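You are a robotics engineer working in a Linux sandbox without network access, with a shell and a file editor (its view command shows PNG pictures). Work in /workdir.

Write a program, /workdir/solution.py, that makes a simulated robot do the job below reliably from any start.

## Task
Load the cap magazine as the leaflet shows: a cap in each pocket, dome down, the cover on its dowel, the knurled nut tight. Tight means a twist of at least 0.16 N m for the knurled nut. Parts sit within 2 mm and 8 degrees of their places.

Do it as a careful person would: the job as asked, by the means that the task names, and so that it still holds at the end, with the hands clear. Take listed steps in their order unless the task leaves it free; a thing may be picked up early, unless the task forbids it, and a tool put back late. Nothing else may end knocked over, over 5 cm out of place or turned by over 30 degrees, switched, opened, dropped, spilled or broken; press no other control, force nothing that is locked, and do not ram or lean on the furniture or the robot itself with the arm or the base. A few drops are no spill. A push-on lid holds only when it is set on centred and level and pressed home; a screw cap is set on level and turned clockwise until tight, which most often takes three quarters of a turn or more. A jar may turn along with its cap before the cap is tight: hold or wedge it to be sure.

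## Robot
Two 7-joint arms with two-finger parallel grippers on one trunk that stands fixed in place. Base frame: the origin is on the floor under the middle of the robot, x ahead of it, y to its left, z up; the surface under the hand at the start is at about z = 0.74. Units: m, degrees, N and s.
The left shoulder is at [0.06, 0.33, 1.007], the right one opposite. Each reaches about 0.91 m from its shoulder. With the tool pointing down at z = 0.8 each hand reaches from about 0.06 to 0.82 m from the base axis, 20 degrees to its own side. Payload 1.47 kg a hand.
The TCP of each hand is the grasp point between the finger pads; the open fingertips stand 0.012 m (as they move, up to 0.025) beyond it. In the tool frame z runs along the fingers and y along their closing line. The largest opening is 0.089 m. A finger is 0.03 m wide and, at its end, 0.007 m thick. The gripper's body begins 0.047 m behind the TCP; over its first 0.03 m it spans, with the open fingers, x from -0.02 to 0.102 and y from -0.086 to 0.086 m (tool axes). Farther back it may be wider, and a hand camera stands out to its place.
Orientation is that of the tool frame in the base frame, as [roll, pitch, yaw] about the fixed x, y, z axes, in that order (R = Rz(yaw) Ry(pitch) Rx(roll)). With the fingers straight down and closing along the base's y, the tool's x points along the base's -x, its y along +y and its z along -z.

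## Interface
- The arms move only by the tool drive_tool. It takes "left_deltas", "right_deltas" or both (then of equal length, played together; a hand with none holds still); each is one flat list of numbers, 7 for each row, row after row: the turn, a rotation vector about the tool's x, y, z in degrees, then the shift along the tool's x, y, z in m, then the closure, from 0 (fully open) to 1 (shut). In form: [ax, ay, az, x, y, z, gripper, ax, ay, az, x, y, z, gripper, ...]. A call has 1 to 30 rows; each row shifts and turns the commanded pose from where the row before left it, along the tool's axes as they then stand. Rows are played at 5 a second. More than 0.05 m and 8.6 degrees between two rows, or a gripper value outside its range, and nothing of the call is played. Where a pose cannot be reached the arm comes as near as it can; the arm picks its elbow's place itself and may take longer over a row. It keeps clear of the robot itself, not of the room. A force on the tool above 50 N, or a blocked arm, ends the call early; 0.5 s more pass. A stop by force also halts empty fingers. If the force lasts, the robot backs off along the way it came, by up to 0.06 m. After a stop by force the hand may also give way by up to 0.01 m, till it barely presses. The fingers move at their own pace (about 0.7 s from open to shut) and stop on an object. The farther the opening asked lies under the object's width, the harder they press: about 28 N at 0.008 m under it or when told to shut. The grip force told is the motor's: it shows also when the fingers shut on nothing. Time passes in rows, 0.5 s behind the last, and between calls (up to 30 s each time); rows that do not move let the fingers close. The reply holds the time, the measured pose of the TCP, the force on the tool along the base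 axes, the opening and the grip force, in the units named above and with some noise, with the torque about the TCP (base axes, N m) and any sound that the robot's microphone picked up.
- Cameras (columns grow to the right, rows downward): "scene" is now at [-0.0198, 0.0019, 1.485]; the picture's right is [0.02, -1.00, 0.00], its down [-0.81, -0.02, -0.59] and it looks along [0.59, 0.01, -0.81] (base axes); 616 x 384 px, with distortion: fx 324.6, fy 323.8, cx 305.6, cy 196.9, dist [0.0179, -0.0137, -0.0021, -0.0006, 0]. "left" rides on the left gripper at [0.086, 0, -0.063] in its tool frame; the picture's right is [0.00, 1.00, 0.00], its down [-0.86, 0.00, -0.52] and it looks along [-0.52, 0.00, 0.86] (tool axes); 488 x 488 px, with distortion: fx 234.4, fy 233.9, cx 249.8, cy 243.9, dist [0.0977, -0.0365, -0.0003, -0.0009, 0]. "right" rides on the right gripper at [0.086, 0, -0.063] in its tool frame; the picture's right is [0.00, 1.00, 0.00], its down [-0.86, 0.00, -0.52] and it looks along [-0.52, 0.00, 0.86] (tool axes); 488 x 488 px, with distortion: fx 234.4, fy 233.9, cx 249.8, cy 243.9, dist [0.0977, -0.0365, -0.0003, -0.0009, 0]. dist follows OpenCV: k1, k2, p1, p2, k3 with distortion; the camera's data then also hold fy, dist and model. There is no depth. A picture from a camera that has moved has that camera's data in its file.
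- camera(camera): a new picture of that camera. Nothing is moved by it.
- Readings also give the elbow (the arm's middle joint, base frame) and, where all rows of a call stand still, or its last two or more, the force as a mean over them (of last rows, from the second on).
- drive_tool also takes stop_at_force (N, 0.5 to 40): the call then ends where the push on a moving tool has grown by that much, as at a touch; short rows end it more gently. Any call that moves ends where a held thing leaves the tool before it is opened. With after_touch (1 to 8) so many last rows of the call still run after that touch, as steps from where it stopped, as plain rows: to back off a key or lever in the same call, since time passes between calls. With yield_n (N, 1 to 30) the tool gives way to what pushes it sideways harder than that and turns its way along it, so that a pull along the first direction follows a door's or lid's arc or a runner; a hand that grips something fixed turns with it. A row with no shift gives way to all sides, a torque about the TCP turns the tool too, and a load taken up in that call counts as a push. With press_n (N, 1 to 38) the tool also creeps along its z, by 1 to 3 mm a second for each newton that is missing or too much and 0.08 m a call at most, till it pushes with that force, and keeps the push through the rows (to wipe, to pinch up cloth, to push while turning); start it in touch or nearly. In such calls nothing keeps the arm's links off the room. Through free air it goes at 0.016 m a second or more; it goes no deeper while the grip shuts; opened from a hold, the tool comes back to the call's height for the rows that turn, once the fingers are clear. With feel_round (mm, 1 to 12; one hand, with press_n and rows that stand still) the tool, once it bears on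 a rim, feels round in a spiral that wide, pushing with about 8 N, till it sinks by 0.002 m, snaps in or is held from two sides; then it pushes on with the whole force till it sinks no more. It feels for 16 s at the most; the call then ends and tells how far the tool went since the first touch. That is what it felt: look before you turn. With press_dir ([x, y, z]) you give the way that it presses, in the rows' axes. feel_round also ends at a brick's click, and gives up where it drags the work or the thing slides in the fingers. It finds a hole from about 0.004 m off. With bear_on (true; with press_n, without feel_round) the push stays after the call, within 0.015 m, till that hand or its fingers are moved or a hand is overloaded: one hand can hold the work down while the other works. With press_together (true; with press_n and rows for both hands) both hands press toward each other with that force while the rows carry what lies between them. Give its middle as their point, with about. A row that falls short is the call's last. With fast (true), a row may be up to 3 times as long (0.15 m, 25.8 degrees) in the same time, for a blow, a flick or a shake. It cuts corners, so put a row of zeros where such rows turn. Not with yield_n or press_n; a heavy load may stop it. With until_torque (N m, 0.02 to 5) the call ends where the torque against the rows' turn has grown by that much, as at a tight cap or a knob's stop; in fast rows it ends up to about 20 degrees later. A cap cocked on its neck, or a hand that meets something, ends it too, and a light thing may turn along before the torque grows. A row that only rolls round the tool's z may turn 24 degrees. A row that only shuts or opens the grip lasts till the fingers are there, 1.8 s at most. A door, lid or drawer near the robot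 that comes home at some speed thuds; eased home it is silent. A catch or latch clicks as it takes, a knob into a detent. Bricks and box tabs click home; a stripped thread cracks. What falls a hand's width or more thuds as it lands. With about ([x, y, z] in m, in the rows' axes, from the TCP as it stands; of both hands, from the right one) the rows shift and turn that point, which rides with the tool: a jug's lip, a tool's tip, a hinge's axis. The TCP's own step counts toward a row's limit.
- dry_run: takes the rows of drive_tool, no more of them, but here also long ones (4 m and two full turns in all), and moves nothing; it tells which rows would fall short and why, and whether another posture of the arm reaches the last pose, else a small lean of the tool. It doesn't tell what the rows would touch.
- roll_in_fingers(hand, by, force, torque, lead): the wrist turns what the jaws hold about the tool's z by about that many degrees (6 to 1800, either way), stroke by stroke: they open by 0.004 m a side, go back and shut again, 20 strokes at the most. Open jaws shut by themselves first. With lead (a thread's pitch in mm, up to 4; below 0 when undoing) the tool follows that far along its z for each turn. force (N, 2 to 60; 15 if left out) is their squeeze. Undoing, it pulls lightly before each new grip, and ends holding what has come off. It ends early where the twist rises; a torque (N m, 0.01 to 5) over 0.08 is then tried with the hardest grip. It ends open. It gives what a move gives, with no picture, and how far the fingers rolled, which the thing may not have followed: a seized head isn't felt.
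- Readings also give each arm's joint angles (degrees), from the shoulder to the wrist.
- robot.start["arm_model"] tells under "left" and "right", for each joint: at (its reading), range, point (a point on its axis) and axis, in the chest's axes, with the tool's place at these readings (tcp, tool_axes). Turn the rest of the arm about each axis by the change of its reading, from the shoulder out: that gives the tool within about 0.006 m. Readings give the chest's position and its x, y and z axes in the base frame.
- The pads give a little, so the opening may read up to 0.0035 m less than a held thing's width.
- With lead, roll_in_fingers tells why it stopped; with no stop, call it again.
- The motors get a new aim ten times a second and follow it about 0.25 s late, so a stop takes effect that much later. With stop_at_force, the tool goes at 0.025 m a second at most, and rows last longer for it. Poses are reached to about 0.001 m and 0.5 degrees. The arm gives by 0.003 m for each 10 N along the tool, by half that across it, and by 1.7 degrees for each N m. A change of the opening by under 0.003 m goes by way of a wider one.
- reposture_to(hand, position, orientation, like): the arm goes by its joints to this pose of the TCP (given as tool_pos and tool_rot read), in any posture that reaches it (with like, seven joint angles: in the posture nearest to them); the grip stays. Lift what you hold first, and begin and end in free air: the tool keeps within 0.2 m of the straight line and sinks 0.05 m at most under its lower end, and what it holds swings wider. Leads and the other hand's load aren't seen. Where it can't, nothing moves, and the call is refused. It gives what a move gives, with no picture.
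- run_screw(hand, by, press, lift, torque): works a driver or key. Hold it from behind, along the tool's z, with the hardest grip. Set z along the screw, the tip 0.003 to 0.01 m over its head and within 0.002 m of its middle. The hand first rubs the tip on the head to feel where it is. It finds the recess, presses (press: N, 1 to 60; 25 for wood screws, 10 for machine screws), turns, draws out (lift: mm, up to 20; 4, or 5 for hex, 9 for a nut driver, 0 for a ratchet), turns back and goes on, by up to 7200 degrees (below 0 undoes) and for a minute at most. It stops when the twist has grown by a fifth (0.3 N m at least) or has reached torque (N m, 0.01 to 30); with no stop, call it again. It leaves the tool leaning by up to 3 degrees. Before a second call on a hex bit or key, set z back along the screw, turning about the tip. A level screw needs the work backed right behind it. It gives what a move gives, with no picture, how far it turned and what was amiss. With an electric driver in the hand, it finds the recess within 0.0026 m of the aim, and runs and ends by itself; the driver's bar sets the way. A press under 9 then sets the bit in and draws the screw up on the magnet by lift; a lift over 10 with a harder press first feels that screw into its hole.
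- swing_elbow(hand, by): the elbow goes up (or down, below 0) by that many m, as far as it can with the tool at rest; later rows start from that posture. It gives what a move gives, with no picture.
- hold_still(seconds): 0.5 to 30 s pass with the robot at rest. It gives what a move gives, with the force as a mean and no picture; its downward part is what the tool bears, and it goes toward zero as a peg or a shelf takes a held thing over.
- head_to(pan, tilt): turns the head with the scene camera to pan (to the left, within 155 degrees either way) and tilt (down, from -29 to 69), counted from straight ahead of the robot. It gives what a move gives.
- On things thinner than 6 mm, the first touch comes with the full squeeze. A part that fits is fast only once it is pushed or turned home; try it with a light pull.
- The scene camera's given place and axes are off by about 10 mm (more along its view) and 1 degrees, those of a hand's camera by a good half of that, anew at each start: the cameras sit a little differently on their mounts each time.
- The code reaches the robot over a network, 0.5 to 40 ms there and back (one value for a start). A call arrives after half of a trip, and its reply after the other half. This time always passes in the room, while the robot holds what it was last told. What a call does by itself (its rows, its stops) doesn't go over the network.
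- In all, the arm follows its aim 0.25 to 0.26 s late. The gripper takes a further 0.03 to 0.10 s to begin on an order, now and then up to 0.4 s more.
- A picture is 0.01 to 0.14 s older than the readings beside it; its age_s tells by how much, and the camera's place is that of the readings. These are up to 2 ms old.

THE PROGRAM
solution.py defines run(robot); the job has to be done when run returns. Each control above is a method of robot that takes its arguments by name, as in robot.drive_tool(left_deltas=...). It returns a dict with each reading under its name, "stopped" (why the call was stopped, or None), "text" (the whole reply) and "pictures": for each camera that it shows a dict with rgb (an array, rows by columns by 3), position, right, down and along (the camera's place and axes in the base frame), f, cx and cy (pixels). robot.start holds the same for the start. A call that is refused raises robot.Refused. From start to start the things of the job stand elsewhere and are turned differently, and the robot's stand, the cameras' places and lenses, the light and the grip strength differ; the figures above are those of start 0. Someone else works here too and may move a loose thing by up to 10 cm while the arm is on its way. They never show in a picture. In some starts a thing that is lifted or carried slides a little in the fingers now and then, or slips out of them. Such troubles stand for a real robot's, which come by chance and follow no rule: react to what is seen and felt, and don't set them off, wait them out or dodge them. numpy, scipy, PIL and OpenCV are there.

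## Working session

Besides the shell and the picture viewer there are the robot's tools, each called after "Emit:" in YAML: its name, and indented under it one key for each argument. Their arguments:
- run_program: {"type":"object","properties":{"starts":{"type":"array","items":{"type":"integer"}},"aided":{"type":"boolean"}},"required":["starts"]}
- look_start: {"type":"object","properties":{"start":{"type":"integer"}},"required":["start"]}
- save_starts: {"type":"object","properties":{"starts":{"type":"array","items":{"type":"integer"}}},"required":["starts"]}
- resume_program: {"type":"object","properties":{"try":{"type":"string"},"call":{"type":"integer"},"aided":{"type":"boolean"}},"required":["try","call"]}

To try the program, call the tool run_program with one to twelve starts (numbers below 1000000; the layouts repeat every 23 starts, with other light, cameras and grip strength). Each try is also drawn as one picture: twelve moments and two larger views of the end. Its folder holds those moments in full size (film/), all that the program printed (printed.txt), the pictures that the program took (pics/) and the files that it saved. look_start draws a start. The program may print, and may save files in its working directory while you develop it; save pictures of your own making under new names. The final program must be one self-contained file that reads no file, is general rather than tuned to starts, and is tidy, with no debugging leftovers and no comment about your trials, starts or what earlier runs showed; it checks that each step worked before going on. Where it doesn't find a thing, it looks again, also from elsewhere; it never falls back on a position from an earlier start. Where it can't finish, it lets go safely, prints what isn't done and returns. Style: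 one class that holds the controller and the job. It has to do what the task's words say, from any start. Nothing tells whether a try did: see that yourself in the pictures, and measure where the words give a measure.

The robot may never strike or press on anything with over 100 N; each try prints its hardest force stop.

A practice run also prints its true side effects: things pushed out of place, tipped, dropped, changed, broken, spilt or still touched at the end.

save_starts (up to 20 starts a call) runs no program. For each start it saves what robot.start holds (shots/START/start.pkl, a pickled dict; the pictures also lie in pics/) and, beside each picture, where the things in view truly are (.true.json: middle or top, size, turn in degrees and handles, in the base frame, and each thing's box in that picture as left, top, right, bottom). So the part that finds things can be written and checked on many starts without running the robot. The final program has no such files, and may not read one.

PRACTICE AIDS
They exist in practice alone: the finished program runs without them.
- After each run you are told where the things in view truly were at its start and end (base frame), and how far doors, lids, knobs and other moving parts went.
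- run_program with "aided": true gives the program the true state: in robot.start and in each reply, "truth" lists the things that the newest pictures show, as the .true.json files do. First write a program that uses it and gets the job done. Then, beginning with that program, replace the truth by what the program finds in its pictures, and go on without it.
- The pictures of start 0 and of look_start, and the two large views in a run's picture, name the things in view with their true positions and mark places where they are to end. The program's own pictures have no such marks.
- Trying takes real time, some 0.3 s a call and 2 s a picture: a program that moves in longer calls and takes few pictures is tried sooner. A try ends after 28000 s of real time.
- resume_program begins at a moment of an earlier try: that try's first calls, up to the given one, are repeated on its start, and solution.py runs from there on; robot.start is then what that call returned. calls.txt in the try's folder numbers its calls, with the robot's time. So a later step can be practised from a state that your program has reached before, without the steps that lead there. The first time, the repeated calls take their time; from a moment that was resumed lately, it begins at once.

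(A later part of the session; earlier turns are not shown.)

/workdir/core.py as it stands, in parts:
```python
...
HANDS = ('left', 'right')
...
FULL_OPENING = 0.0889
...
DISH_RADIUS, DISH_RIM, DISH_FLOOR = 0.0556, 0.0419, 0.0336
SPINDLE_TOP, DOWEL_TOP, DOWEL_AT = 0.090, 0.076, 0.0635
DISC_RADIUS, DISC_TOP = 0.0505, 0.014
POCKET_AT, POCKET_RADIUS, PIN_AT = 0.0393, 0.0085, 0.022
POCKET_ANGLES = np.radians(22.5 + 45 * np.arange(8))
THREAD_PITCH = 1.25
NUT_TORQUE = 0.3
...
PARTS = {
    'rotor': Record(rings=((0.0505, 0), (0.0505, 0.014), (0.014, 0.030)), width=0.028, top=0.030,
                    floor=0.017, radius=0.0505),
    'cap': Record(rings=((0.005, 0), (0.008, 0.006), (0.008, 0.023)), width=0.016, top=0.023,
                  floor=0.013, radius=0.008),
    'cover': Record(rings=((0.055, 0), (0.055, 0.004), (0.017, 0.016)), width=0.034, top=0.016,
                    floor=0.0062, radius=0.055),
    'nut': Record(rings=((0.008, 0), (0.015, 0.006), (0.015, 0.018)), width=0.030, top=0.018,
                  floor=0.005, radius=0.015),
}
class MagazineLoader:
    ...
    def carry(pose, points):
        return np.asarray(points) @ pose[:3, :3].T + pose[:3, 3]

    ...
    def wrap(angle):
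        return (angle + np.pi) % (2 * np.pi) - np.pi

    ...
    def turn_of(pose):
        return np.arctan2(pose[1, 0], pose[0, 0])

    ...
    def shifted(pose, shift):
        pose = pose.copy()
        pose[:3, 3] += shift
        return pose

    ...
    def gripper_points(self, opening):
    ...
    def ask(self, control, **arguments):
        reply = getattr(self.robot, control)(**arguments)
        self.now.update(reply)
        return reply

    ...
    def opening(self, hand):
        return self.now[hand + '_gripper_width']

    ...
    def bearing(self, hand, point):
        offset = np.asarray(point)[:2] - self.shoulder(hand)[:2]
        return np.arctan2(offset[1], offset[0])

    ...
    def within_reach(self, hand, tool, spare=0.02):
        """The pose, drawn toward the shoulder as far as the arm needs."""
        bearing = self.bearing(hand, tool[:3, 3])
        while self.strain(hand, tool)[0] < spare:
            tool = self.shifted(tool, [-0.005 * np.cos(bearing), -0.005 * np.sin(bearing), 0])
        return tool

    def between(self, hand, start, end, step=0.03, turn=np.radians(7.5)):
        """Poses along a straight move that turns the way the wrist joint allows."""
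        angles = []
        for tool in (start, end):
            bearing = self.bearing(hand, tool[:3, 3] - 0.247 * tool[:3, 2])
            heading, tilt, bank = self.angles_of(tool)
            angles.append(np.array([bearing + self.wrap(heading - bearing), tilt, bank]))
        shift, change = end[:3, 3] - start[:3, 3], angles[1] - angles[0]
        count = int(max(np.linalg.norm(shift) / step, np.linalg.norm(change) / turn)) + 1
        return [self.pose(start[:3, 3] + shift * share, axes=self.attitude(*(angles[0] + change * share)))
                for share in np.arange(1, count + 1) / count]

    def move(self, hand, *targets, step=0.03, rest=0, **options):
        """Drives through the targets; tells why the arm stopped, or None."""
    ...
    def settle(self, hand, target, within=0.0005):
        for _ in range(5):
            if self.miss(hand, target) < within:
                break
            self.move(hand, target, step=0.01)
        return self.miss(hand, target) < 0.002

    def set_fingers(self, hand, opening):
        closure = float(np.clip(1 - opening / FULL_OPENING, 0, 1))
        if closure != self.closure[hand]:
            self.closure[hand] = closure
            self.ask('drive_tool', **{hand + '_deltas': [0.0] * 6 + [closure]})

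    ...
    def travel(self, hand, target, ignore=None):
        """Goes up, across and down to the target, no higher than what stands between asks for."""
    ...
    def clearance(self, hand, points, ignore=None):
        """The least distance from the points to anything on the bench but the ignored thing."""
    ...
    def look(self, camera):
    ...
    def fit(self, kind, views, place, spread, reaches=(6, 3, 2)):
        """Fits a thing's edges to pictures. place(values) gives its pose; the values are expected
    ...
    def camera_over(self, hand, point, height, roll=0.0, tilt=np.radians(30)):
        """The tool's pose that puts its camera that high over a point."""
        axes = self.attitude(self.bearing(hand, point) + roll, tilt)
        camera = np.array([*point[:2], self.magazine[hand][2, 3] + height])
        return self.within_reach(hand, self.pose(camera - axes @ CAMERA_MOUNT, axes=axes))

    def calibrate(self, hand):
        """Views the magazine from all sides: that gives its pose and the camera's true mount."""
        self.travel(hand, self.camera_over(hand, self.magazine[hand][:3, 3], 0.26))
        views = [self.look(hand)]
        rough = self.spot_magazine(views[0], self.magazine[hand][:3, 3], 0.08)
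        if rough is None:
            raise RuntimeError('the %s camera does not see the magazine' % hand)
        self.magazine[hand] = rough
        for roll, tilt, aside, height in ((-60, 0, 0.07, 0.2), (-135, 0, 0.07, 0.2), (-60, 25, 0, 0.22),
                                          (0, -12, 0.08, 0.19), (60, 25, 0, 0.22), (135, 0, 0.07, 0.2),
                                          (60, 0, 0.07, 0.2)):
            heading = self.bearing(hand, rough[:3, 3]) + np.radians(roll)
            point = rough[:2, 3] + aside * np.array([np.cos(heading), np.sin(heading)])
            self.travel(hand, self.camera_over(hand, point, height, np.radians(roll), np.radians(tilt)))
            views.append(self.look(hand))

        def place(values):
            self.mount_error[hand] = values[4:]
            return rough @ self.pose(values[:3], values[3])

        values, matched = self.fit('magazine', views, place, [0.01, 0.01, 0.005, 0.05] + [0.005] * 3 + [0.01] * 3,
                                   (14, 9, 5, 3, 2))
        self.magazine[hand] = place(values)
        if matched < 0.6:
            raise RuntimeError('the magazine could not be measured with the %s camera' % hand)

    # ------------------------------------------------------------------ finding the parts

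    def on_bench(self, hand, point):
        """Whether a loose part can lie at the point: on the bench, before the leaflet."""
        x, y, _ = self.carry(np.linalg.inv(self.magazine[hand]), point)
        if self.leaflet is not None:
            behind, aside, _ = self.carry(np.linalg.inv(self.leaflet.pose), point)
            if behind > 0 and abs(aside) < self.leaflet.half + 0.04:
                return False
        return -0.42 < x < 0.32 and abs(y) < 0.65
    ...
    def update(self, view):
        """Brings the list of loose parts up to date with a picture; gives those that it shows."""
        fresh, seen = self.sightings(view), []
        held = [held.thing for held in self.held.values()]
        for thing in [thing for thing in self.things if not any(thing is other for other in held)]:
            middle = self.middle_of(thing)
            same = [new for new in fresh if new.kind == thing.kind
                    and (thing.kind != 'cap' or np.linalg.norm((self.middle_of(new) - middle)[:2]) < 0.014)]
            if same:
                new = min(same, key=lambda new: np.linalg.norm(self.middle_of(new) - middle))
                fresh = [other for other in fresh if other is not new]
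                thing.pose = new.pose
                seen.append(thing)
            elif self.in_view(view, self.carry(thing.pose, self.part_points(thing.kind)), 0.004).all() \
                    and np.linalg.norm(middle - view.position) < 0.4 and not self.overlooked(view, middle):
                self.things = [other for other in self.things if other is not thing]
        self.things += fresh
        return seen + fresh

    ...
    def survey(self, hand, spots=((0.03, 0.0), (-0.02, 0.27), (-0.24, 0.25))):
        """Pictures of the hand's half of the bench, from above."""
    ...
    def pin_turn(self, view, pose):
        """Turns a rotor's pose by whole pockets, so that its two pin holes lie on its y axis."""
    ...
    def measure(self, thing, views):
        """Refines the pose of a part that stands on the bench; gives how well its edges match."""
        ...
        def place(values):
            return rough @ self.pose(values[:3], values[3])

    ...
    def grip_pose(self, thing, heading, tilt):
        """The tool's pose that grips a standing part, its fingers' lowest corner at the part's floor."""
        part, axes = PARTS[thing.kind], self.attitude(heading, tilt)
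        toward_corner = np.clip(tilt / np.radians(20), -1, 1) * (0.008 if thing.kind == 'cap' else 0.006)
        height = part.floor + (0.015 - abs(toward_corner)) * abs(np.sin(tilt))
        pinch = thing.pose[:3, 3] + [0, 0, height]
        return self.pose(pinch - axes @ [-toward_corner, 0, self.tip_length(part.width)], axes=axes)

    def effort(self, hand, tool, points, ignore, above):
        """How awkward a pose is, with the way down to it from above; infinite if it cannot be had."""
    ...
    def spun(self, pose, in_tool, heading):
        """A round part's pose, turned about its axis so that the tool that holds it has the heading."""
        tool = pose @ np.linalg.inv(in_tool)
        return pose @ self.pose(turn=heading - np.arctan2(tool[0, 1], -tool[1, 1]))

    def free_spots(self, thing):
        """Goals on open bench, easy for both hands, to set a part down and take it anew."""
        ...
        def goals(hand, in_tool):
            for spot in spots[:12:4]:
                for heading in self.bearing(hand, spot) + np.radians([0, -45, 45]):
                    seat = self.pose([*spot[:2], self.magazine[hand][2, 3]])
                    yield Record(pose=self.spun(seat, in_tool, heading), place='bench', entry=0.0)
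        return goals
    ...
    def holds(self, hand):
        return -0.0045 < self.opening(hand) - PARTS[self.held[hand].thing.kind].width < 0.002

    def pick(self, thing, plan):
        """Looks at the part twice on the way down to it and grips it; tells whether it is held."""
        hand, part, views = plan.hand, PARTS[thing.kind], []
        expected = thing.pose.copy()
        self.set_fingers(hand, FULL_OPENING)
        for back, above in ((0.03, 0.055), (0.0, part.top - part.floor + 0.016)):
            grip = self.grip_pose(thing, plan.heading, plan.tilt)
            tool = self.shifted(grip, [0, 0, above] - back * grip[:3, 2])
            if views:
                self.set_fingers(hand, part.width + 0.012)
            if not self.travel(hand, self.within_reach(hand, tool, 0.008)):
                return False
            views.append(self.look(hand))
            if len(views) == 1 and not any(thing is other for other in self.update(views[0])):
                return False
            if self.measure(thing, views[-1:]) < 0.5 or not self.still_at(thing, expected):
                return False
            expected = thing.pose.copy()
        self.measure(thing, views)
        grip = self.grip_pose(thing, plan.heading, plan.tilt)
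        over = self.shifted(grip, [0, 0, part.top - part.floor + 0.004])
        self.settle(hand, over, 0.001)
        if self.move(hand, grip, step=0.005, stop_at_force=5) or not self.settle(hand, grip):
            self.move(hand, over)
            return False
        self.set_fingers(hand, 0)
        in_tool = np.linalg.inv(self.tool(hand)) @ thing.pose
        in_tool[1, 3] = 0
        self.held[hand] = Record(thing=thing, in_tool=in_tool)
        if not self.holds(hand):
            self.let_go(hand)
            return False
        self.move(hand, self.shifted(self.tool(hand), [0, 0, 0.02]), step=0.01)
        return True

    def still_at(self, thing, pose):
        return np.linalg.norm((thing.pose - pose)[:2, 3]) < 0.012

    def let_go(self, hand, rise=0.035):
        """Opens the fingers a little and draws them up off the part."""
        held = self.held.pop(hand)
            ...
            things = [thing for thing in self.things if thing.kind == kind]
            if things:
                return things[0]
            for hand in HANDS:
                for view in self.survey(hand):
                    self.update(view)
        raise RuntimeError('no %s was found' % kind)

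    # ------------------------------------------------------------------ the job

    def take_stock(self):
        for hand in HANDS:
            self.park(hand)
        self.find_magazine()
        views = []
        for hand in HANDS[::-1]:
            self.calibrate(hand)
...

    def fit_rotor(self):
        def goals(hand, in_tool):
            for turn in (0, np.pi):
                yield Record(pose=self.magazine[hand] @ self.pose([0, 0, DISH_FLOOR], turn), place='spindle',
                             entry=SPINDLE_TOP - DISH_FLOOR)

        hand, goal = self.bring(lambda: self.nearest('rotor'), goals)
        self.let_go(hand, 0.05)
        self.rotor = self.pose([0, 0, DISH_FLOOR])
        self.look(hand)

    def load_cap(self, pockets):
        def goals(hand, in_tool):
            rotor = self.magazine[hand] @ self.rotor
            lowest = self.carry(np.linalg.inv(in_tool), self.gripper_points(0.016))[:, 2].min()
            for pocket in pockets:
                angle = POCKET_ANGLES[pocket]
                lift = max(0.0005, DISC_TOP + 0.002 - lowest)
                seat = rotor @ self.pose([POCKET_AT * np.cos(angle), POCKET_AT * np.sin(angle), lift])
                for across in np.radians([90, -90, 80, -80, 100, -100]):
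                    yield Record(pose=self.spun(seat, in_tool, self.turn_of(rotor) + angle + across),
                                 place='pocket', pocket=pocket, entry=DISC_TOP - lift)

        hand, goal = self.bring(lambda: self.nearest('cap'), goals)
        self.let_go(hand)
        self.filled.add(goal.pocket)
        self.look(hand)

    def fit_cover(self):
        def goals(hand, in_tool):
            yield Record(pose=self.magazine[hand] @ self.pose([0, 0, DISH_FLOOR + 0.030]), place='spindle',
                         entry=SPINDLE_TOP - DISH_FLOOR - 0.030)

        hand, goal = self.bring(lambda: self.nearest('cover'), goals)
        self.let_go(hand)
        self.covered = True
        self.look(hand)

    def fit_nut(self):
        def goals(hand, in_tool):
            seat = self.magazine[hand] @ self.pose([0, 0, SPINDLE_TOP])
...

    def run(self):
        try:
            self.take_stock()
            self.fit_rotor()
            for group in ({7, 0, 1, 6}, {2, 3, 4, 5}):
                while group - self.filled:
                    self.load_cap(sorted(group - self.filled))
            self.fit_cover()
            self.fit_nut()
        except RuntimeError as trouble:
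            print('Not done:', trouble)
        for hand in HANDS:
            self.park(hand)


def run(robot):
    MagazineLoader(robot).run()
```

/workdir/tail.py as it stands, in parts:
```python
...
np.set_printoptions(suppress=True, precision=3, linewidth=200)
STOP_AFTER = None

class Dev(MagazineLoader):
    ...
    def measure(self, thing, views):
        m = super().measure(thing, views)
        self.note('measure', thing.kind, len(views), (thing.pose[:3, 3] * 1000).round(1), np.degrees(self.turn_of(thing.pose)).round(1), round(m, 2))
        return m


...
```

View /workdir/runs/011_start0/film.png

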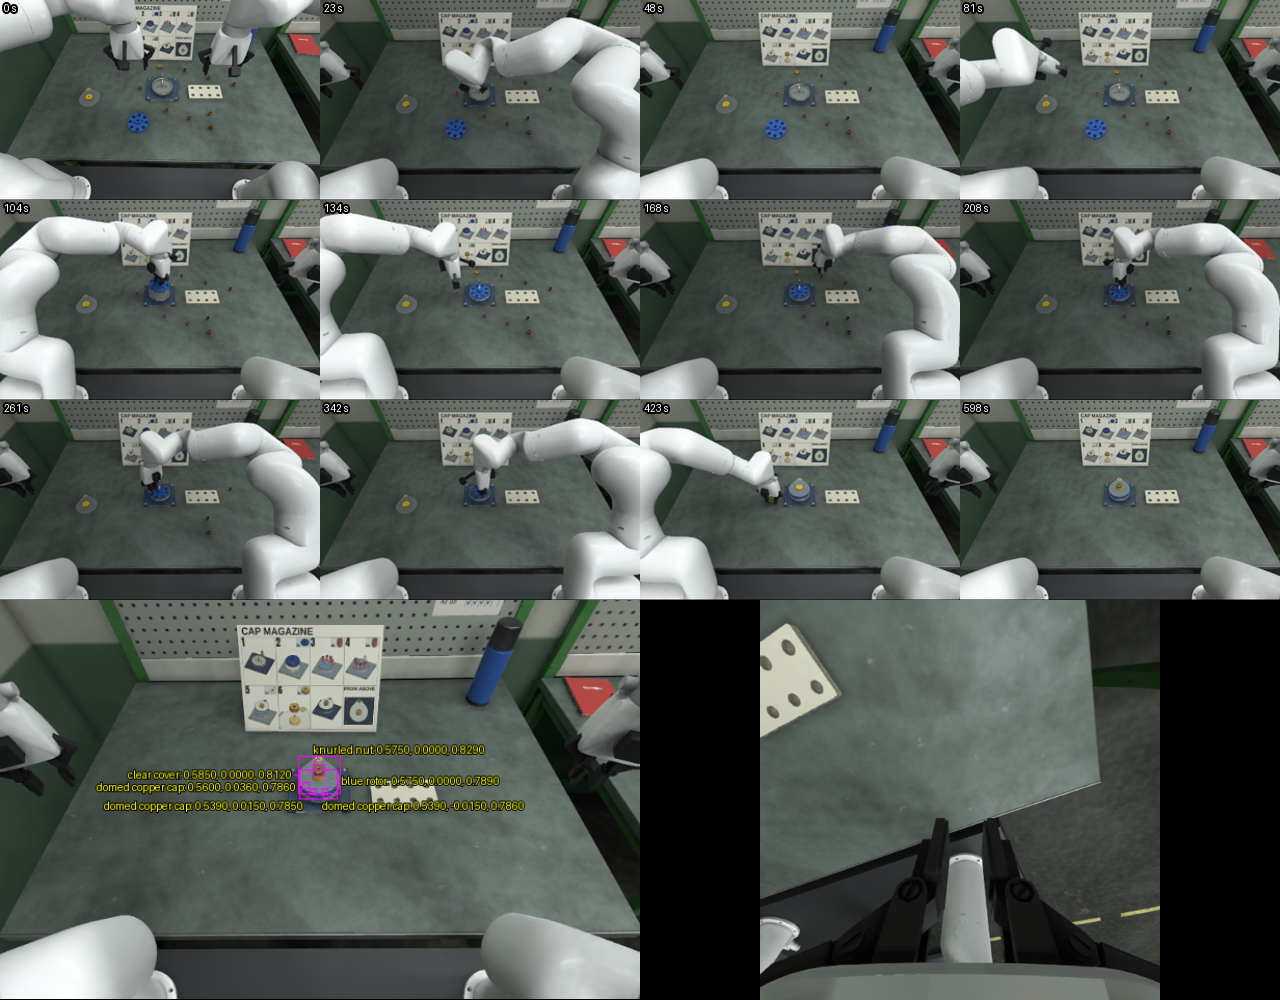

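```bash
cd /workdir && cp core.py tmp/core_v1.py && python - <<'E'
s=open('core.py').read()
def rep(a,b,n=1):
    global s
    assert s.count(a)==n,(a,s.count(a))
    s=s.replace(a,b)

rep("""        shift, change = end[:3, 3] - start[:3, 3], angles[1] - angles[0]
""","""        shift, change = end[:3, 3] - start[:3, 3], angles[1] - angles[0]
        if abs(self.wrap(change[0])) < 0.3:
            change[0] = self.wrap(change[0])
""")
rep("""                thing.pose = new.pose
                seen.append(thing)""","""                turn = self.turn_of(new.pose if thing.kind == 'cover' else thing.pose)
                thing.pose = self.pose(new.pose[:3, 3], turn)
                seen.append(thing)""")
rep("""        def place(values):
            return rough @ self.pose(values[:3], values[3])

        values, matched = self.fit(thing.kind, views, place, [0.005, 0.005, 0.0002, 0.1], (7, 4, 2.5, 2))
        thing.pose = self.pin_turn(views[-1], place(values)) if thing.kind == 'rotor' else place(values)
        return matched
""","""        def place(values):
            return rough @ self.pose(values[:3], 0 if PARTS[thing.kind].round else values[3])

        values, matched = self.fit(thing.kind, views, place, [0.005, 0.005, 0.0002, 0.1], (7, 4, 2.5, 2))
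        pose = place(values)
        if thing.kind == 'rotor':
            pose = self.pin_turn(views[-1], pose)
            pose = pose @ self.pose(turn=np.pi * (pose[:3, 0] @ thing.pose[:3, 0] < 0))
        thing.pose = pose
        return matched

    def sits(self, kind, view, seat):
        \"\"\"Whether the picture shows a part of that kind down on its seat in the magazine.\"\"\"
        seat = self.magazine[view.camera] @ seat
        values, matched = self.fit(kind, [view], lambda values: seat @ self.pose(values[:3], values[3]),
                                   [0.0004, 0.0004, 0.002, 0.02], (5, 3, 2))
        self.note('sits', kind, values * 1000, round(matched, 2))
        return matched > 0.5 and np.abs(values[:3]).max() < 0.002
""")
rep("floor=0.017, radius=0.0505)","floor=0.017, radius=0.0505, round=False)")
rep("floor=0.013, radius=0.008)","floor=0.013, radius=0.008, round=True)")
rep("floor=0.0062, radius=0.055)","floor=0.0062, radius=0.055, round=False)")
rep("floor=0.005, radius=0.015)","floor=0.005, radius=0.015, round=True)")

i=s.index("    def pick(self, thing, plan):"); j=s.index("    # ------------------------------------------------------------------ the job")
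s=s[:i]+'''    def pick(self, thing, plan):
        """Looks at the part twice on the way down to it and grips it; tells whether it is held."""
        hand, part, views = plan.hand, PARTS[thing.kind], []
        planned = thing.pose.copy()
        self.set_fingers(hand, FULL_OPENING)
        for back, above in ((0.03, 0.055), (0.0, part.top - part.floor + 0.016)):
            grip = self.grip_pose(thing, plan.heading, plan.tilt)
            tool = self.shifted(grip, [0, 0, above] - back * grip[:3, 2])
            if views:
                self.set_fingers(hand, part.width + 0.012)
            if not self.travel(hand, self.within_reach(hand, tool, 0.008)):
                return False
            views.append(self.look(hand))
            if len(views) == 1 and not any(thing is other for other in self.update(views[0])):
                return False
            if self.measure(thing, views[-1:]) < 0.5 or not self.still_at(thing, planned):
                return False
        first = thing.pose.copy()
        if self.measure(thing, views) < 0.5 or np.linalg.norm((thing.pose - first)[:2, 3]) > 0.001:
            thing.pose = first
        grip = self.grip_pose(thing, plan.heading, plan.tilt)
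        if self.clearance(hand, self.carry(grip, self.gripper_points(part.width + 0.012)), thing) < 0:
            return False
        over = self.shifted(grip, [0, 0, part.top - part.floor + 0.004])
        self.settle(hand, over, 0.001)
        if self.move(hand, grip, step=0.005, stop_at_force=5) or not self.settle(hand, grip, 0.0008):
            self.move(hand, over)
            return False
        self.set_fingers(hand, 0)
        in_tool = np.linalg.inv(self.tool(hand)) @ thing.pose
        in_tool[1, 3] = 0
        self.held[hand] = Record(thing=thing, in_tool=in_tool)
        if not self.holds(hand):
            self.let_go(hand)
            return False
        self.move(hand, self.shifted(self.tool(hand), [0, 0, 0.032]), step=0.011)
        return True

    def still_at(self, thing, pose):
        change = np.linalg.inv(pose) @ thing.pose
        return np.linalg.norm(change[:2, 3]) < 0.012 and abs(self.turn_of(change)) < np.radians(8)

    def let_go(self, hand, rise=0.035):
        """Opens the fingers a little and draws them up off the part."""
        held = self.held.pop(hand)
        pose = self.tool(hand) @ held.in_tool
        held.thing.pose = self.pose([*pose[:2, 3], self.magazine[hand][2, 3]], self.turn_of(pose))
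        self.set_fingers(hand, PARTS[held.thing.kind].width + 0.0045)
        self.move(hand, self.shifted(self.tool(hand), [0, 0, rise]), step=0.007)

    def check_hold(self, hand, view):
        """Measures how the part sits in the fingers now; gives how well its edges match."""
        held = self.held[hand]
        start, tip = held.in_tool, self.pose([0, 0, 0.02])

        def in_tool(values):
            slide = self.pose(values[:3], axes=cv2.Rodrigues(np.array([0, values[3], 0]))[0])
            return tip @ slide @ np.linalg.inv(tip) @ start @ self.pose(turn=values[4])

        values, matched = self.fit(held.thing.kind, [view], lambda values: view.tool @ in_tool(values),
                                   [0.001, 0.0003, 0.001, 0.03, 0.02], (7, 4, 2.5, 2))
        self.note('hold', held.thing.kind, values * 1000, round(matched, 2), self.opening(hand))
        if not PARTS[held.thing.kind].round or np.abs(values[:3]).max() > 0.002:
            held.in_tool = in_tool(values)
        return matched

    def note(self, *a):
        pass

    def height_over(self, hand, goal):
        return (self.tool(hand) @ self.held[hand].in_tool - goal.pose)[2, 3]

    def put(self, hand, goal):
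        """Carries the held part over the goal and lowers it; tells whether it went all the way."""
        held = self.held[hand]
        entry = self.shifted(goal.pose, [0, 0, goal.entry + 0.003])
        if not self.holds(hand):
            return False
        if not self.travel(hand, self.shifted(entry, [0, 0, 0.012]) @ np.linalg.inv(held.in_tool)):
            return False
        if not self.holds(hand) or self.check_hold(hand, self.look(hand)) < 0.4:
            return False
        self.settle(hand, entry @ np.linalg.inv(held.in_tool))
        for _ in range(4):
            here = self.tool(hand)
            way = self.height_over(hand, goal) + goal.press
            stopped = self.move(hand, self.shifted(here, [0, 0, -way]), step=0.003, stop_at_force=10)
            self.note('put', goal.place, stopped and stopped[:17], (self.tool(hand) @ held.in_tool - goal.pose)[:3, 3] * 1000, self.now[hand + '_wrist_force'])
            if not self.holds(hand):
                return False
            if self.height_over(hand, goal) < goal.enough:
                return True
            reply = self.ask('drive_tool', **{hand + '_deltas': ([0.0] * 6 + [self.closure[hand]]) * 2},
                             press_n=8, feel_round=3, press_dir=(-here[2, :3]).tolist())
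            self.note('feel', reply['text'].split('head pan')[1][20:], (self.tool(hand) @ held.in_tool - goal.pose)[:3, 3] * 1000)
        self.move(hand, entry @ np.linalg.inv(held.in_tool), step=0.005)
        return False

    def put_aside(self, hand):
        """Sets the held part down on open bench; if it has left the fingers, looks for it."""
        held = self.held[hand]
        if self.holds(hand):
            points = self.gripper_points(PARTS[held.thing.kind].width + 0.0045)
            goal = min(self.free_spots(held.thing)(hand, held.in_tool),
                       key=lambda goal: self.effort(hand, goal.pose @ np.linalg.inv(held.in_tool), points, held.thing, 0.06))
            down = goal.pose @ np.linalg.inv(held.in_tool)
            self.travel(hand, self.shifted(down, [0, 0, 0.025]))
            self.move(hand, self.shifted(down, [0, 0, -0.002]), step=0.003, stop_at_force=4)
        if self.holds(hand):
            self.let_go(hand)
            return
        self.note('lost', held.thing.kind, self.tool(hand)[:3, 3], self.opening(hand))
        del self.held[hand]
        self.things = [other for other in self.things if other is not held.thing]
        self.set_fingers(hand, FULL_OPENING)
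        for point in (self.tool(hand)[:3, 3], held.thing.pose[:3, 3]):
            self.travel(hand, self.camera_over(hand, point, 0.28))
            self.update(self.look(hand))

    def bring(self, kind, goals, tilts=(0, 12, 22, 32)):
        """Takes a part to one of its goals, by way of the open bench where one grip will not do."""
        for _ in range(6):
            thing = self.find(kind)
            plan = self.plan(thing, goals, tilts=tilts) or self.plan(thing, self.free_spots(thing))
            if plan is None:
                raise RuntimeError('the %s cannot be reached' % kind)
            self.note('plan', thing.kind, thing.pose[:2, 3], plan.hand, np.degrees([plan.heading, plan.tilt]), plan.goal.place, plan.cost)
            if not self.pick(thing, plan):
                self.note('pick failed')
            elif not self.put(plan.hand, plan.goal):
                self.note('put failed')
                self.put_aside(plan.hand)
            elif plan.goal.place == 'bench':
                self.let_go(plan.hand)
            else:
                self.things = [other for other in self.things if other is not thing]
                return plan.hand, plan.goal
        raise RuntimeError('the %s could not be put in' % kind)

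    def find(self, kind):
        """A loose part of that kind; if none is known, the bench is searched again."""
        for hand in (*HANDS, None):
            things = [thing for thing in self.things if thing.kind == kind]
            if things:
                return things[0]
            for view in self.survey(hand) if hand else ():
                self.update(view)
        raise RuntimeError('no %s was found' % kind)

'''+s[j:]
rep("yield Record(pose=self.spun(seat, in_tool, heading), place='bench', entry=0.0)",
    "yield Record(pose=self.spun(seat, in_tool, heading), place='bench', entry=0.0, press=0.001, enough=0.003)")
i=s.index("    def fit_rotor(self):"); j=s.index("    def run(self):")
s=s[:i]+'''    def fit_rotor(self):
        seat = self.pose([0, 0, DISH_FLOOR])

        def goals(hand, in_tool):
            for turn in (0, np.pi):
                yield Record(pose=self.magazine[hand] @ seat @ self.pose(turn=turn), place='spindle',
                             entry=SPINDLE_TOP - DISH_FLOOR, press=0.001, enough=0.002)

        hand, goal = self.bring('rotor', goals)
        self.let_go(hand, 0.05)
        self.rotor = seat
        if not self.sits('rotor', self.look(hand), seat):
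            self.note('NOT SEATED')

    def pocket(self, number):
        angle = POCKET_ANGLES[number]
        return self.pose([POCKET_AT * np.cos(angle), POCKET_AT * np.sin(angle), DISH_FLOOR])

    def load_cap(self, pockets):
        def goals(hand, in_tool):
            lowest = self.carry(np.linalg.inv(in_tool), self.gripper_points(0.016))[:, 2].min()
            lift = max(0.0005, DISC_TOP + 0.002 - lowest)
            for pocket in pockets:
                seat = self.shifted(self.magazine[hand] @ self.pocket(pocket), [0, 0, lift])
                for across in np.radians([90, -90, 80, -80, 100, -100]):
                    heading = self.turn_of(seat) + POCKET_ANGLES[pocket] + across
                    yield Record(pose=self.spun(seat, in_tool, heading), place='pocket', pocket=pocket,
                                 entry=DISC_TOP - lift, press=0.0, enough=0.006 - lift)

        hand, goal = self.bring('cap', goals)
        self.let_go(hand)
        self.filled.add(goal.pocket)
        if not self.sits('cap', self.look(hand), self.pocket(goal.pocket)):
            self.note('NOT SEATED')

    def fit_cover(self):
        seat = self.pose([0, 0, DISH_FLOOR + 0.030])

        def goals(hand, in_tool):
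            yield Record(pose=self.magazine[hand] @ seat, place='spindle', entry=SPINDLE_TOP - seat[2, 3],
                         press=0.001, enough=0.002)

        hand, goal = self.bring('cover', goals)
        self.let_go(hand)
        self.covered = True
        if not self.sits('cover', self.look(hand), seat):
            self.note('NOT SEATED')

    def fit_nut(self):
        def goals(hand, in_tool):
            seat = self.magazine[hand] @ self.pose([0, 0, SPINDLE_TOP - 0.002])
            for heading in self.bearing(hand, seat[:3, 3]) + np.radians([0, -45, 45]):
                yield Record(pose=self.spun(seat, in_tool, heading), place='thread', entry=0.002, press=0.002,
                             enough=0.001)

        hand, goal = self.bring('nut', goals, tilts=(0,))
        self.look(hand)
        for _ in range(5):
            reply = self.ask('roll_in_fingers', hand=hand, by=1440, force=20, torque=NUT_TORQUE, lead=THREAD_PITCH)
            self.note('roll', self.tool(hand)[:3, 3] * 1000, self.now[hand + '_joint angles'][6])
            if reply['stopped']:
                break
        self.closure[hand] = 1 - self.opening(hand) / FULL_OPENING
        self.held.pop(hand)
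        self.move(hand, self.shifted(self.tool(hand), [0, 0, 0.035]), step=0.01)
        if not self.sits('nut', self.look(hand), self.pose([0, 0, DISH_FLOOR + 0.046])):
            self.note('NOT SEATED')
        half = self.pose(turn=np.radians(self.now[hand + '_joint angles'][6]) / 12)
        self.move(hand, *(self.tool(hand) @ np.linalg.matrix_power(half, count) for count in range(1, 7)))

'''+s[j:]
open('core.py','w').write(s)
t=open('tail.py').read()
t=t.replace("""        self.note('measure',""","""        if m < 0.7: self.note('measure',""")
t=t.replace("""    def calibrate(self""","""    def pick(self, thing, plan):
        ok = super().pick(thing, plan)
        if ok and DEBUG_PICS: self.look(plan.hand)
        return ok

    def calibrate(self""").replace("STOP_AFTER = None","DEBUG_PICS = True")
open('tail.py','w').write(t)
E
cat core.py tail.py > solution.py; python -c "import solution"
```

```text
(no output)
```

Emit:
run_program:
  starts: [1,2,3,4,5,6]
  aided: true

```text
start 1: the program ran to its end; ended at 556 s after 335 calls; force stops 0; side effects: none; picture: runs/012_start1/film.png
truly, at the start (base frame, m): blue rotor middle [0.499, 0.008, 0.755], turned 30.0 degrees; clear cover middle [0.564, 0.343, 0.748], turned -112.0 degrees; domed copper cap middle [0.748, -0.402, 0.751], turned -101.0 degrees; domed copper cap middle [0.46, -0.327, 0.751], turned -28.0 degrees; domed copper cap middle [0.755, -0.013, 0.751], turned 42.0 degrees; domed copper cap middle [0.644, -0.437, 0.751], turned 75.0 degrees; domed copper cap middle [0.766, -0.169, 0.751], turned 92.0 degrees; domed copper cap middle [0.518, -0.156, 0.751], turned 46.0 degrees; domed copper cap middle [0.477, -0.127, 0.751], turned -155.0 degrees; domed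 copper cap middle [0.713, -0.203, 0.751], turned 75.0 degrees; knurled nut middle [0.613, 0.068, 0.749], turned -145.0 degrees
truly, at the end (base frame, m): blue rotor middle [0.625, -0.05, 0.789], turned 90.0 degrees; clear cover middle [0.635, -0.05, 0.812], turned -90.0 degrees; domed copper cap middle [0.61, -0.013, 0.785], turned -92.0 degrees; domed copper cap middle [0.61, -0.086, 0.785], turned -39.0 degrees; domed copper cap middle [0.64, -0.086, 0.785], turned 36.0 degrees; domed copper cap middle [0.589, -0.065, 0.785], turned -168.0 degrees; domed copper cap middle [0.64, -0.014, 0.785], turned 62.0 degrees; domed copper cap middle [0.661, -0.035, 0.786], turned -11.0 degrees; domed copper cap middle [0.589, -0.035, 0.785], turned -130.0 degrees; domed copper cap middle [0.661, -0.065, 0.785], turned 118.0 degrees; knurled nut middle [0.625, -0.05, 0.829], turned 152.0 degrees
real 703 pics 79

start 2: the program ran to its end; ended at 19 s after 8 calls; force stops 0; side effects: none; picture: runs/012_start2/film.png
truly, at the start (base frame, m): blue rotor middle [0.608, 0.306, 0.755], turned -143.0 degrees; clear cover middle [0.559, 0.519, 0.748], turned -117.0 degrees; domed copper cap middle [0.583, -0.34, 0.751], turned -1.0 degrees; domed copper cap middle [0.7, 0.069, 0.751], turned -122.0 degrees; domed copper cap middle [0.447, 0.017, 0.751], turned 144.0 degrees; domed copper cap middle [0.391, -0.221, 0.751], turned -70.0 degrees; domed copper cap middle [0.606, 0.2, 0.751], turned 121.0 degrees; domed copper cap middle [0.41, 0.06, 0.751], turned -113.0 degrees; domed copper cap middle [0.738, 0.078, 0.751], turned -123.0 degrees; domed copper cap middle [0.456, -0.051, 0.751], turned -77.0 degrees; knurled nut middle [0.713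, 0.213, 0.749], turned 16.0 degrees
truly, at the end (base frame, m): blue rotor middle [0.608, 0.306, 0.755], turned -143.0 degrees; clear cover middle [0.559, 0.519, 0.748], turned -117.0 degrees; domed copper cap middle [0.583, -0.34, 0.751], turned -1.0 degrees; domed copper cap middle [0.7, 0.069, 0.751], turned -122.0 degrees; domed copper cap middle [0.447, 0.017, 0.751], turned 144.0 degrees; domed copper cap middle [0.391, -0.221, 0.751], turned -70.0 degrees; domed copper cap middle [0.606, 0.2, 0.751], turned 121.0 degrees; domed copper cap middle [0.41, 0.06, 0.751], turned -113.0 degrees; domed copper cap middle [0.738, 0.078, 0.751], turned -123.0 degrees; domed copper cap middle [0.456, -0.051, 0.751], turned -77.0 degrees; knurled nut middle [0.713, 0.213, 0.749], turned 16.0 degrees
Not done: the right camera does not see the magazine
real 18 pics 2

start 3: the program ran to its end; ended at 358 s after 271 calls; force stops 0; side effects: none; picture: runs/012_start3/film.png
truly, at the start (base frame, m): blue rotor middle [0.503, 0.221, 0.755], turned -111.0 degrees; clear cover middle [0.643, 0.384, 0.748], turned 10.0 degrees; domed copper cap middle [0.669, 0.263, 0.751], turned 5.0 degrees; domed copper cap middle [0.419, -0.227, 0.751], turned 24.0 degrees; domed copper cap middle [0.53, -0.166, 0.751], turned 63.0 degrees; domed copper cap middle [0.511, 0.071, 0.751], turned 118.0 degrees; domed copper cap middle [0.665, -0.329, 0.751], turned -51.0 degrees; domed copper cap middle [0.785, 0.004, 0.751], turned -3.0 degrees; domed copper cap middle [0.644, 0.183, 0.751], turned 158.0 degrees; domed copper cap middle [0.666, -0.152, 0.751], turned -52.0 degrees; knurled nut middle [0.75, 0.211, 0.749], turned -60.0 degrees
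truly, at the end (base frame, m): blue rotor middle [0.625, 0.05, 0.789], turned -90.0 degrees; clear cover middle [0.643, 0.384, 0.748], turned 10.0 degrees; domed copper cap middle [0.593, 0.305, 0.748], turned 61.0 degrees; domed copper cap middle [0.425, -0.227, 0.748], turned 97.0 degrees; domed copper cap middle [0.516, -0.057, 0.748], turned 47.0 degrees; domed copper cap middle [0.64, 0.086, 0.785], turned 4.0 degrees; knurled nut middle [0.75, 0.211, 0.749], turned -60.0 degrees
Not done: the cap could not be put in
real 439 pics 71

start 4: the program ran to its end; ended at 527 s after 312 calls; force stops 0; side effects: none; picture: runs/012_start4/film.png
truly, at the start (base frame, m): blue rotor middle [0.566, 0.213, 0.755], turned -77.0 degrees; clear cover middle [0.692, 0.388, 0.748], turned 144.0 degrees; domed copper cap middle [0.45, 0.136, 0.751], turned -119.0 degrees; domed copper cap middle [0.647, -0.276, 0.751], turned 98.0 degrees; domed copper cap middle [0.379, -0.165, 0.751], turned 9.0 degrees; domed copper cap middle [0.457, 0.017, 0.751], turned 95.0 degrees; domed copper cap middle [0.714, -0.061, 0.751], turned -20.0 degrees; domed copper cap middle [0.524, -0.384, 0.751], turned -10.0 degrees; domed copper cap middle [0.704, -0.012, 0.751], turned 83.0 degrees; domed copper cap middle [0.676, -0.332, 0.751], turned 167.0 degrees; knurled nut middle [0.667, -0.151, 0.749], turned 67.0 degrees
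truly, at the end (base frame, m): blue rotor middle [0.575, 0.05, 0.789], turned -90.0 degrees; clear cover middle [0.585, 0.05, 0.812], turned -90.0 degrees; domed copper cap middle [0.539, 0.035, 0.785], turned -62.0 degrees; domed copper cap middle [0.539, 0.065, 0.785], turned 161.0 degrees; domed copper cap middle [0.56, 0.086, 0.786], turned 16.0 degrees; domed copper cap middle [0.611, 0.035, 0.785], turned 105.0 degrees; domed copper cap middle [0.59, 0.014, 0.786], turned -5.0 degrees; domed copper cap middle [0.56, 0.014, 0.785], turned -25.0 degrees; domed copper cap middle [0.59, 0.086, 0.785], turned 109.0 degrees; domed copper cap middle [0.611, 0.065, 0.785], turned -83.0 degrees; knurled nut middle [0.575, 0.05, 0.829], turned 88.0 degrees
real 695 pics 79

start 5: the program ran to its end; ended at 522 s after 321 calls; force stops 0; side effects: none; picture: runs/012_start5/film.png
truly, at the start (base frame, m): blue rotor middle [0.5, 0.131, 0.755], turned 149.0 degrees; clear cover middle [0.691, 0.315, 0.748], turned 14.0 degrees; domed copper cap middle [0.456, 0.0, 0.751], turned 179.0 degrees; domed copper cap middle [0.438, -0.238, 0.751], turned -157.0 degrees; domed copper cap middle [0.813, -0.025, 0.751], turned -60.0 degrees; domed copper cap middle [0.48, -0.158, 0.751], turned -132.0 degrees; domed copper cap middle [0.778, -0.085, 0.751], turned -107.0 degrees; domed copper cap middle [0.75, -0.194, 0.751], turned -22.0 degrees; domed copper cap middle [0.637, -0.398, 0.751], turned 169.0 degrees; domed copper cap middle [0.533, -0.124, 0.751], turned -61.0 degrees; knurled nut middle [0.569, 0.362, 0.749], turned 168.0 degrees
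truly, at the end (base frame, m): blue rotor middle [0.625, -0.05, 0.789], turned 90.0 degrees; clear cover middle [0.636, -0.05, 0.812], turned -90.0 degrees; domed copper cap middle [0.589, -0.065, 0.785], turned -66.0 degrees; domed copper cap middle [0.64, -0.086, 0.786], turned -55.0 degrees; domed copper cap middle [0.61, -0.014, 0.786], turned -113.0 degrees; domed copper cap middle [0.64, -0.014, 0.785], turned -136.0 degrees; domed copper cap middle [0.661, -0.035, 0.785], turned 82.0 degrees; domed copper cap middle [0.61, -0.086, 0.785], turned -116.0 degrees; domed copper cap middle [0.661, -0.064, 0.785], turned -8.0 degrees; knurled nut middle [0.625, -0.05, 0.829], turned 133.0 degrees
real 684 pics 79

start 6: the program ran to its end; ended at 19 s after 8 calls; force stops 0; side effects: none; picture: runs/012_start6/film.png
truly, at the start (base frame, m): blue rotor middle [0.527, 0.346, 0.755], turned 179.0 degrees; clear cover middle [0.786, 0.3, 0.748], turned 10.0 degrees; domed copper cap middle [0.782, -0.065, 0.751], turned -138.0 degrees; domed copper cap middle [0.438, -0.198, 0.751], turned 51.0 degrees; domed copper cap middle [0.511, 0.077, 0.751], turned 18.0 degrees; domed copper cap middle [0.812, -0.163, 0.751], turned 170.0 degrees; domed copper cap middle [0.555, 0.15, 0.751], turned 89.0 degrees; domed copper cap middle [0.741, -0.291, 0.751], turned 52.0 degrees; domed copper cap middle [0.452, -0.261, 0.751], turned -48.0 degrees; domed copper cap middle [0.553, -0.185, 0.751], turned 30.0 degrees; knurled nut middle [0.66, 0.205, 0.749], turned 69.0 degrees
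truly, at the end (base frame, m): blue rotor middle [0.527, 0.346, 0.755], turned 179.0 degrees; clear cover middle [0.786, 0.3, 0.748], turned 10.0 degrees; domed copper cap middle [0.782, -0.065, 0.751], turned -138.0 degrees; domed copper cap middle [0.438, -0.198, 0.751], turned 51.0 degrees; domed copper cap middle [0.511, 0.077, 0.751], turned 18.0 degrees; domed copper cap middle [0.812, -0.163, 0.751], turned 170.0 degrees; domed copper cap middle [0.555, 0.15, 0.751], turned 89.0 degrees; domed copper cap middle [0.741, -0.291, 0.751], turned 52.0 degrees; domed copper cap middle [0.452, -0.261, 0.751], turned -48.0 degrees; domed copper cap middle [0.553, -0.185, 0.751], turned 30.0 degrees; knurled nut middle [0.66, 0.205, 0.749], turned 69.0 degrees
Not done: the right camera does not see the magazine
real 21 pics 2
```

```bash
cd /workdir; grep -v -e things runs/012_start3/notes.txt | cut -c1-260
```

```text
20 9 36.6 calib right [624.654  50.501 740.357] -0.11 [-0.115  2.72  -6.213 10.867  3.097 -4.792]
43 20 74.7 calib left [625.228  49.877 740.513] 0.19 [ 4.403  3.776 -1.914  2.306  4.436 -2.665]
49 23 83.8 measure rotor 1 [503.8 220.7 740.6] -22.0 0.6
49 23 83.8 measure rotor 1 [503.5 221.4 740.5] -21.6 0.66
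49 23 83.8 tray (array([ 0.613, -0.182]), array([0.051, 0.089])) leaflet (array([0.847, 0.141]), np.float64(4.0), np.float64(0.214))
49 23 83.8 plan rotor [0.504 0.221] left [-30.   0.] spindle 1.662343696859149
67 27 102.3 hold rotor [ 0.273  0.187  0.068 -6.054 -4.296] 0.82 0.0277
73 27 111.0 put spindle None [ 0.241 -0.621  0.092] [-0.8, -0.6, 0.7]
76 28 114.1 sits rotor [ 0.357 -0.132 -0.27  11.671] 0.9
76 28 114.1 plan cap [0.672 0.263] left [-60.   0.] pocket 4.085689690682177
79 29 118.3 measure cap 1 [669.5 262.7 740.5] 0.0 0.7
82 30 121.0 measure cap 1 [669.5 262.7 740.5] 0.0 0.0
82 30 121.0 pick failed
82 30 121.0 plan cap [0.67  0.263] left [15.  0.] pocket 4.055807400771672
85 31 125.6 pick failed
85 31 125.6 plan cap [0.788 0.002] left [-30.  32.] pocket 5.878085524204547
87 32 128.7 measure cap 1 [785.2   3.3 740.5] 0.0 0.57
90 33 131.6 measure cap 1 [785.5   3.  740.5] 0.0 0.7
90 33 131.6 measure cap 2 [785.4   3.1 740.4] 0.0 0.63
101 35 141.8 hold cap [-1.032 -0.082  0.445 17.23  -0.003] 0.73 0.0161
107 35 147.2 put pocket None [ 0.44  -0.886 -0.214] [-0.1, 1.5, -0.4]
110 36 149.9 sits cap [ 0.345 -0.677  1.49  -0.002] 0.61
110 36 149.9 plan cap [0.643 0.181] left [0. 0.] pocket 4.189816254716457
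125 40 165.6 hold cap [ -0.659   0.067   0.464 -33.907   0.062] 0.79 0.0156
131 40 171.0 put pocket None [-0.357  0.178 -0.466] [-0.2, 0.4, 0.0]
134 41 173.9 sits cap [-0.097 -0.239 -0.073 -0.004] 0.77
134 41 173.9 plan cap [ 0.667 -0.155] right [150.  12.] pocket 12.260924560928135
138 42 185.4 measure cap 1 [ 666.2 -152.3  740.4] 0.0 0.59
141 43 188.1 measure cap 2 [ 666.1 -152.3  740.4] 0.0 0.7
153 45 200.7 hold cap [-0.984 -0.055  0.012 -2.345 -0.004] 0.82 0.0158
159 45 206.1 put pocket None [-0.068  0.351 -0.481] [0.1, -0.1, -0.1]
162 46 208.8 sits cap [-0.361  0.075  1.116 -0.004] 0.86
162 46 208.8 plan cap [0.511 0.067] left [-30.   0.] pocket 5.028817920246091
167 47 221.3 measure cap 1 [511.8  70.  740.5] 0.0 0.64
180 50 234.8 hold cap [-1.358 -0.233  0.507  1.886  0.015] 0.96 0.0159
186 50 240.3 put pocket None [-0.259  0.297  0.078] [0.2, 0.1, -0.3]
189 51 243.0 sits cap [-0.012  0.081 -0.367 -0.004] 0.93
189 51 243.0 plan cap [ 0.527 -0.167] left [0. 0.] pocket 4.491426113275244
207 54 262.8 reply drive_tool stopped in row 12 (left hand): the held thing left the tool; the commanded pose is now the measured one {'heard': 'thud'}
207 54 262.8 put failed
207 54 262.8 lost cap [0.581 0.012 0.871] 0.0001
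212 56 269.3 plan cap [ 0.669 -0.331] right [0. 0.] pocket 4.544201135235318
228 60 292.5 hold cap [-0.813  0.007  0.508 -8.633 -0.026] 0.68 0.0155
234 60 297.8 put pocket None [-0.485  0.516  0.538] [-1.1, 0.0, -0.1]
237 61 300.7 sits cap [ 0.011  0.512  0.03  -0.003] 0.86
237 61 300.7 plan cap [ 0.416 -0.226] right [15.  0.] pocket 4.170097798057298
251 64 316.1 reply drive_tool stopped in row 7 (right hand): the held thing left the tool; the commanded pose is now the measured one {}
251 64 316.1 put failed
251 64 316.1 lost cap [ 0.455 -0.163  0.87 ] 0.0
256 66 321.3 plan cap [0.598 0.301] left [60. 22.] pocket 6.501536804530005
261 67 329.4 measure cap 1 [590.9 301.3 740.5] 0.0 0.21
261 67 329.4 pick failed
261 67 329.4 plan cap [0.591 0.301] left [-120.   12.] pocket 5.859744280748249
263 68 335.8 measure cap 1 [595.8 302.6 740.5] 0.0 0.25
263 68 335.8 pick failed
263 68 335.8 plan cap [0.596 0.303] left [45. 22.] pocket 6.004710419116902
265 69 341.7 measure cap 1 [594.6 299.2 740.5] 0.0 0.18
265 69 341.7 pick failed
265 69 341.7 plan cap [0.595 0.299] left [-120.   12.] pocket 5.896117489241702
267 70 347.6 measure cap 1 [595.6 303.6 740.5] 0.0 0.23
267 70 347.6 pick failed
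267 70 347.6 plan cap [0.596 0.304] left [45. 22.] pocket 6.095993643190255
269 71 353.5 measure cap 1 [594.3 307.9 740.5] 0.0 0.27
269 71 353.5 pick failed
```

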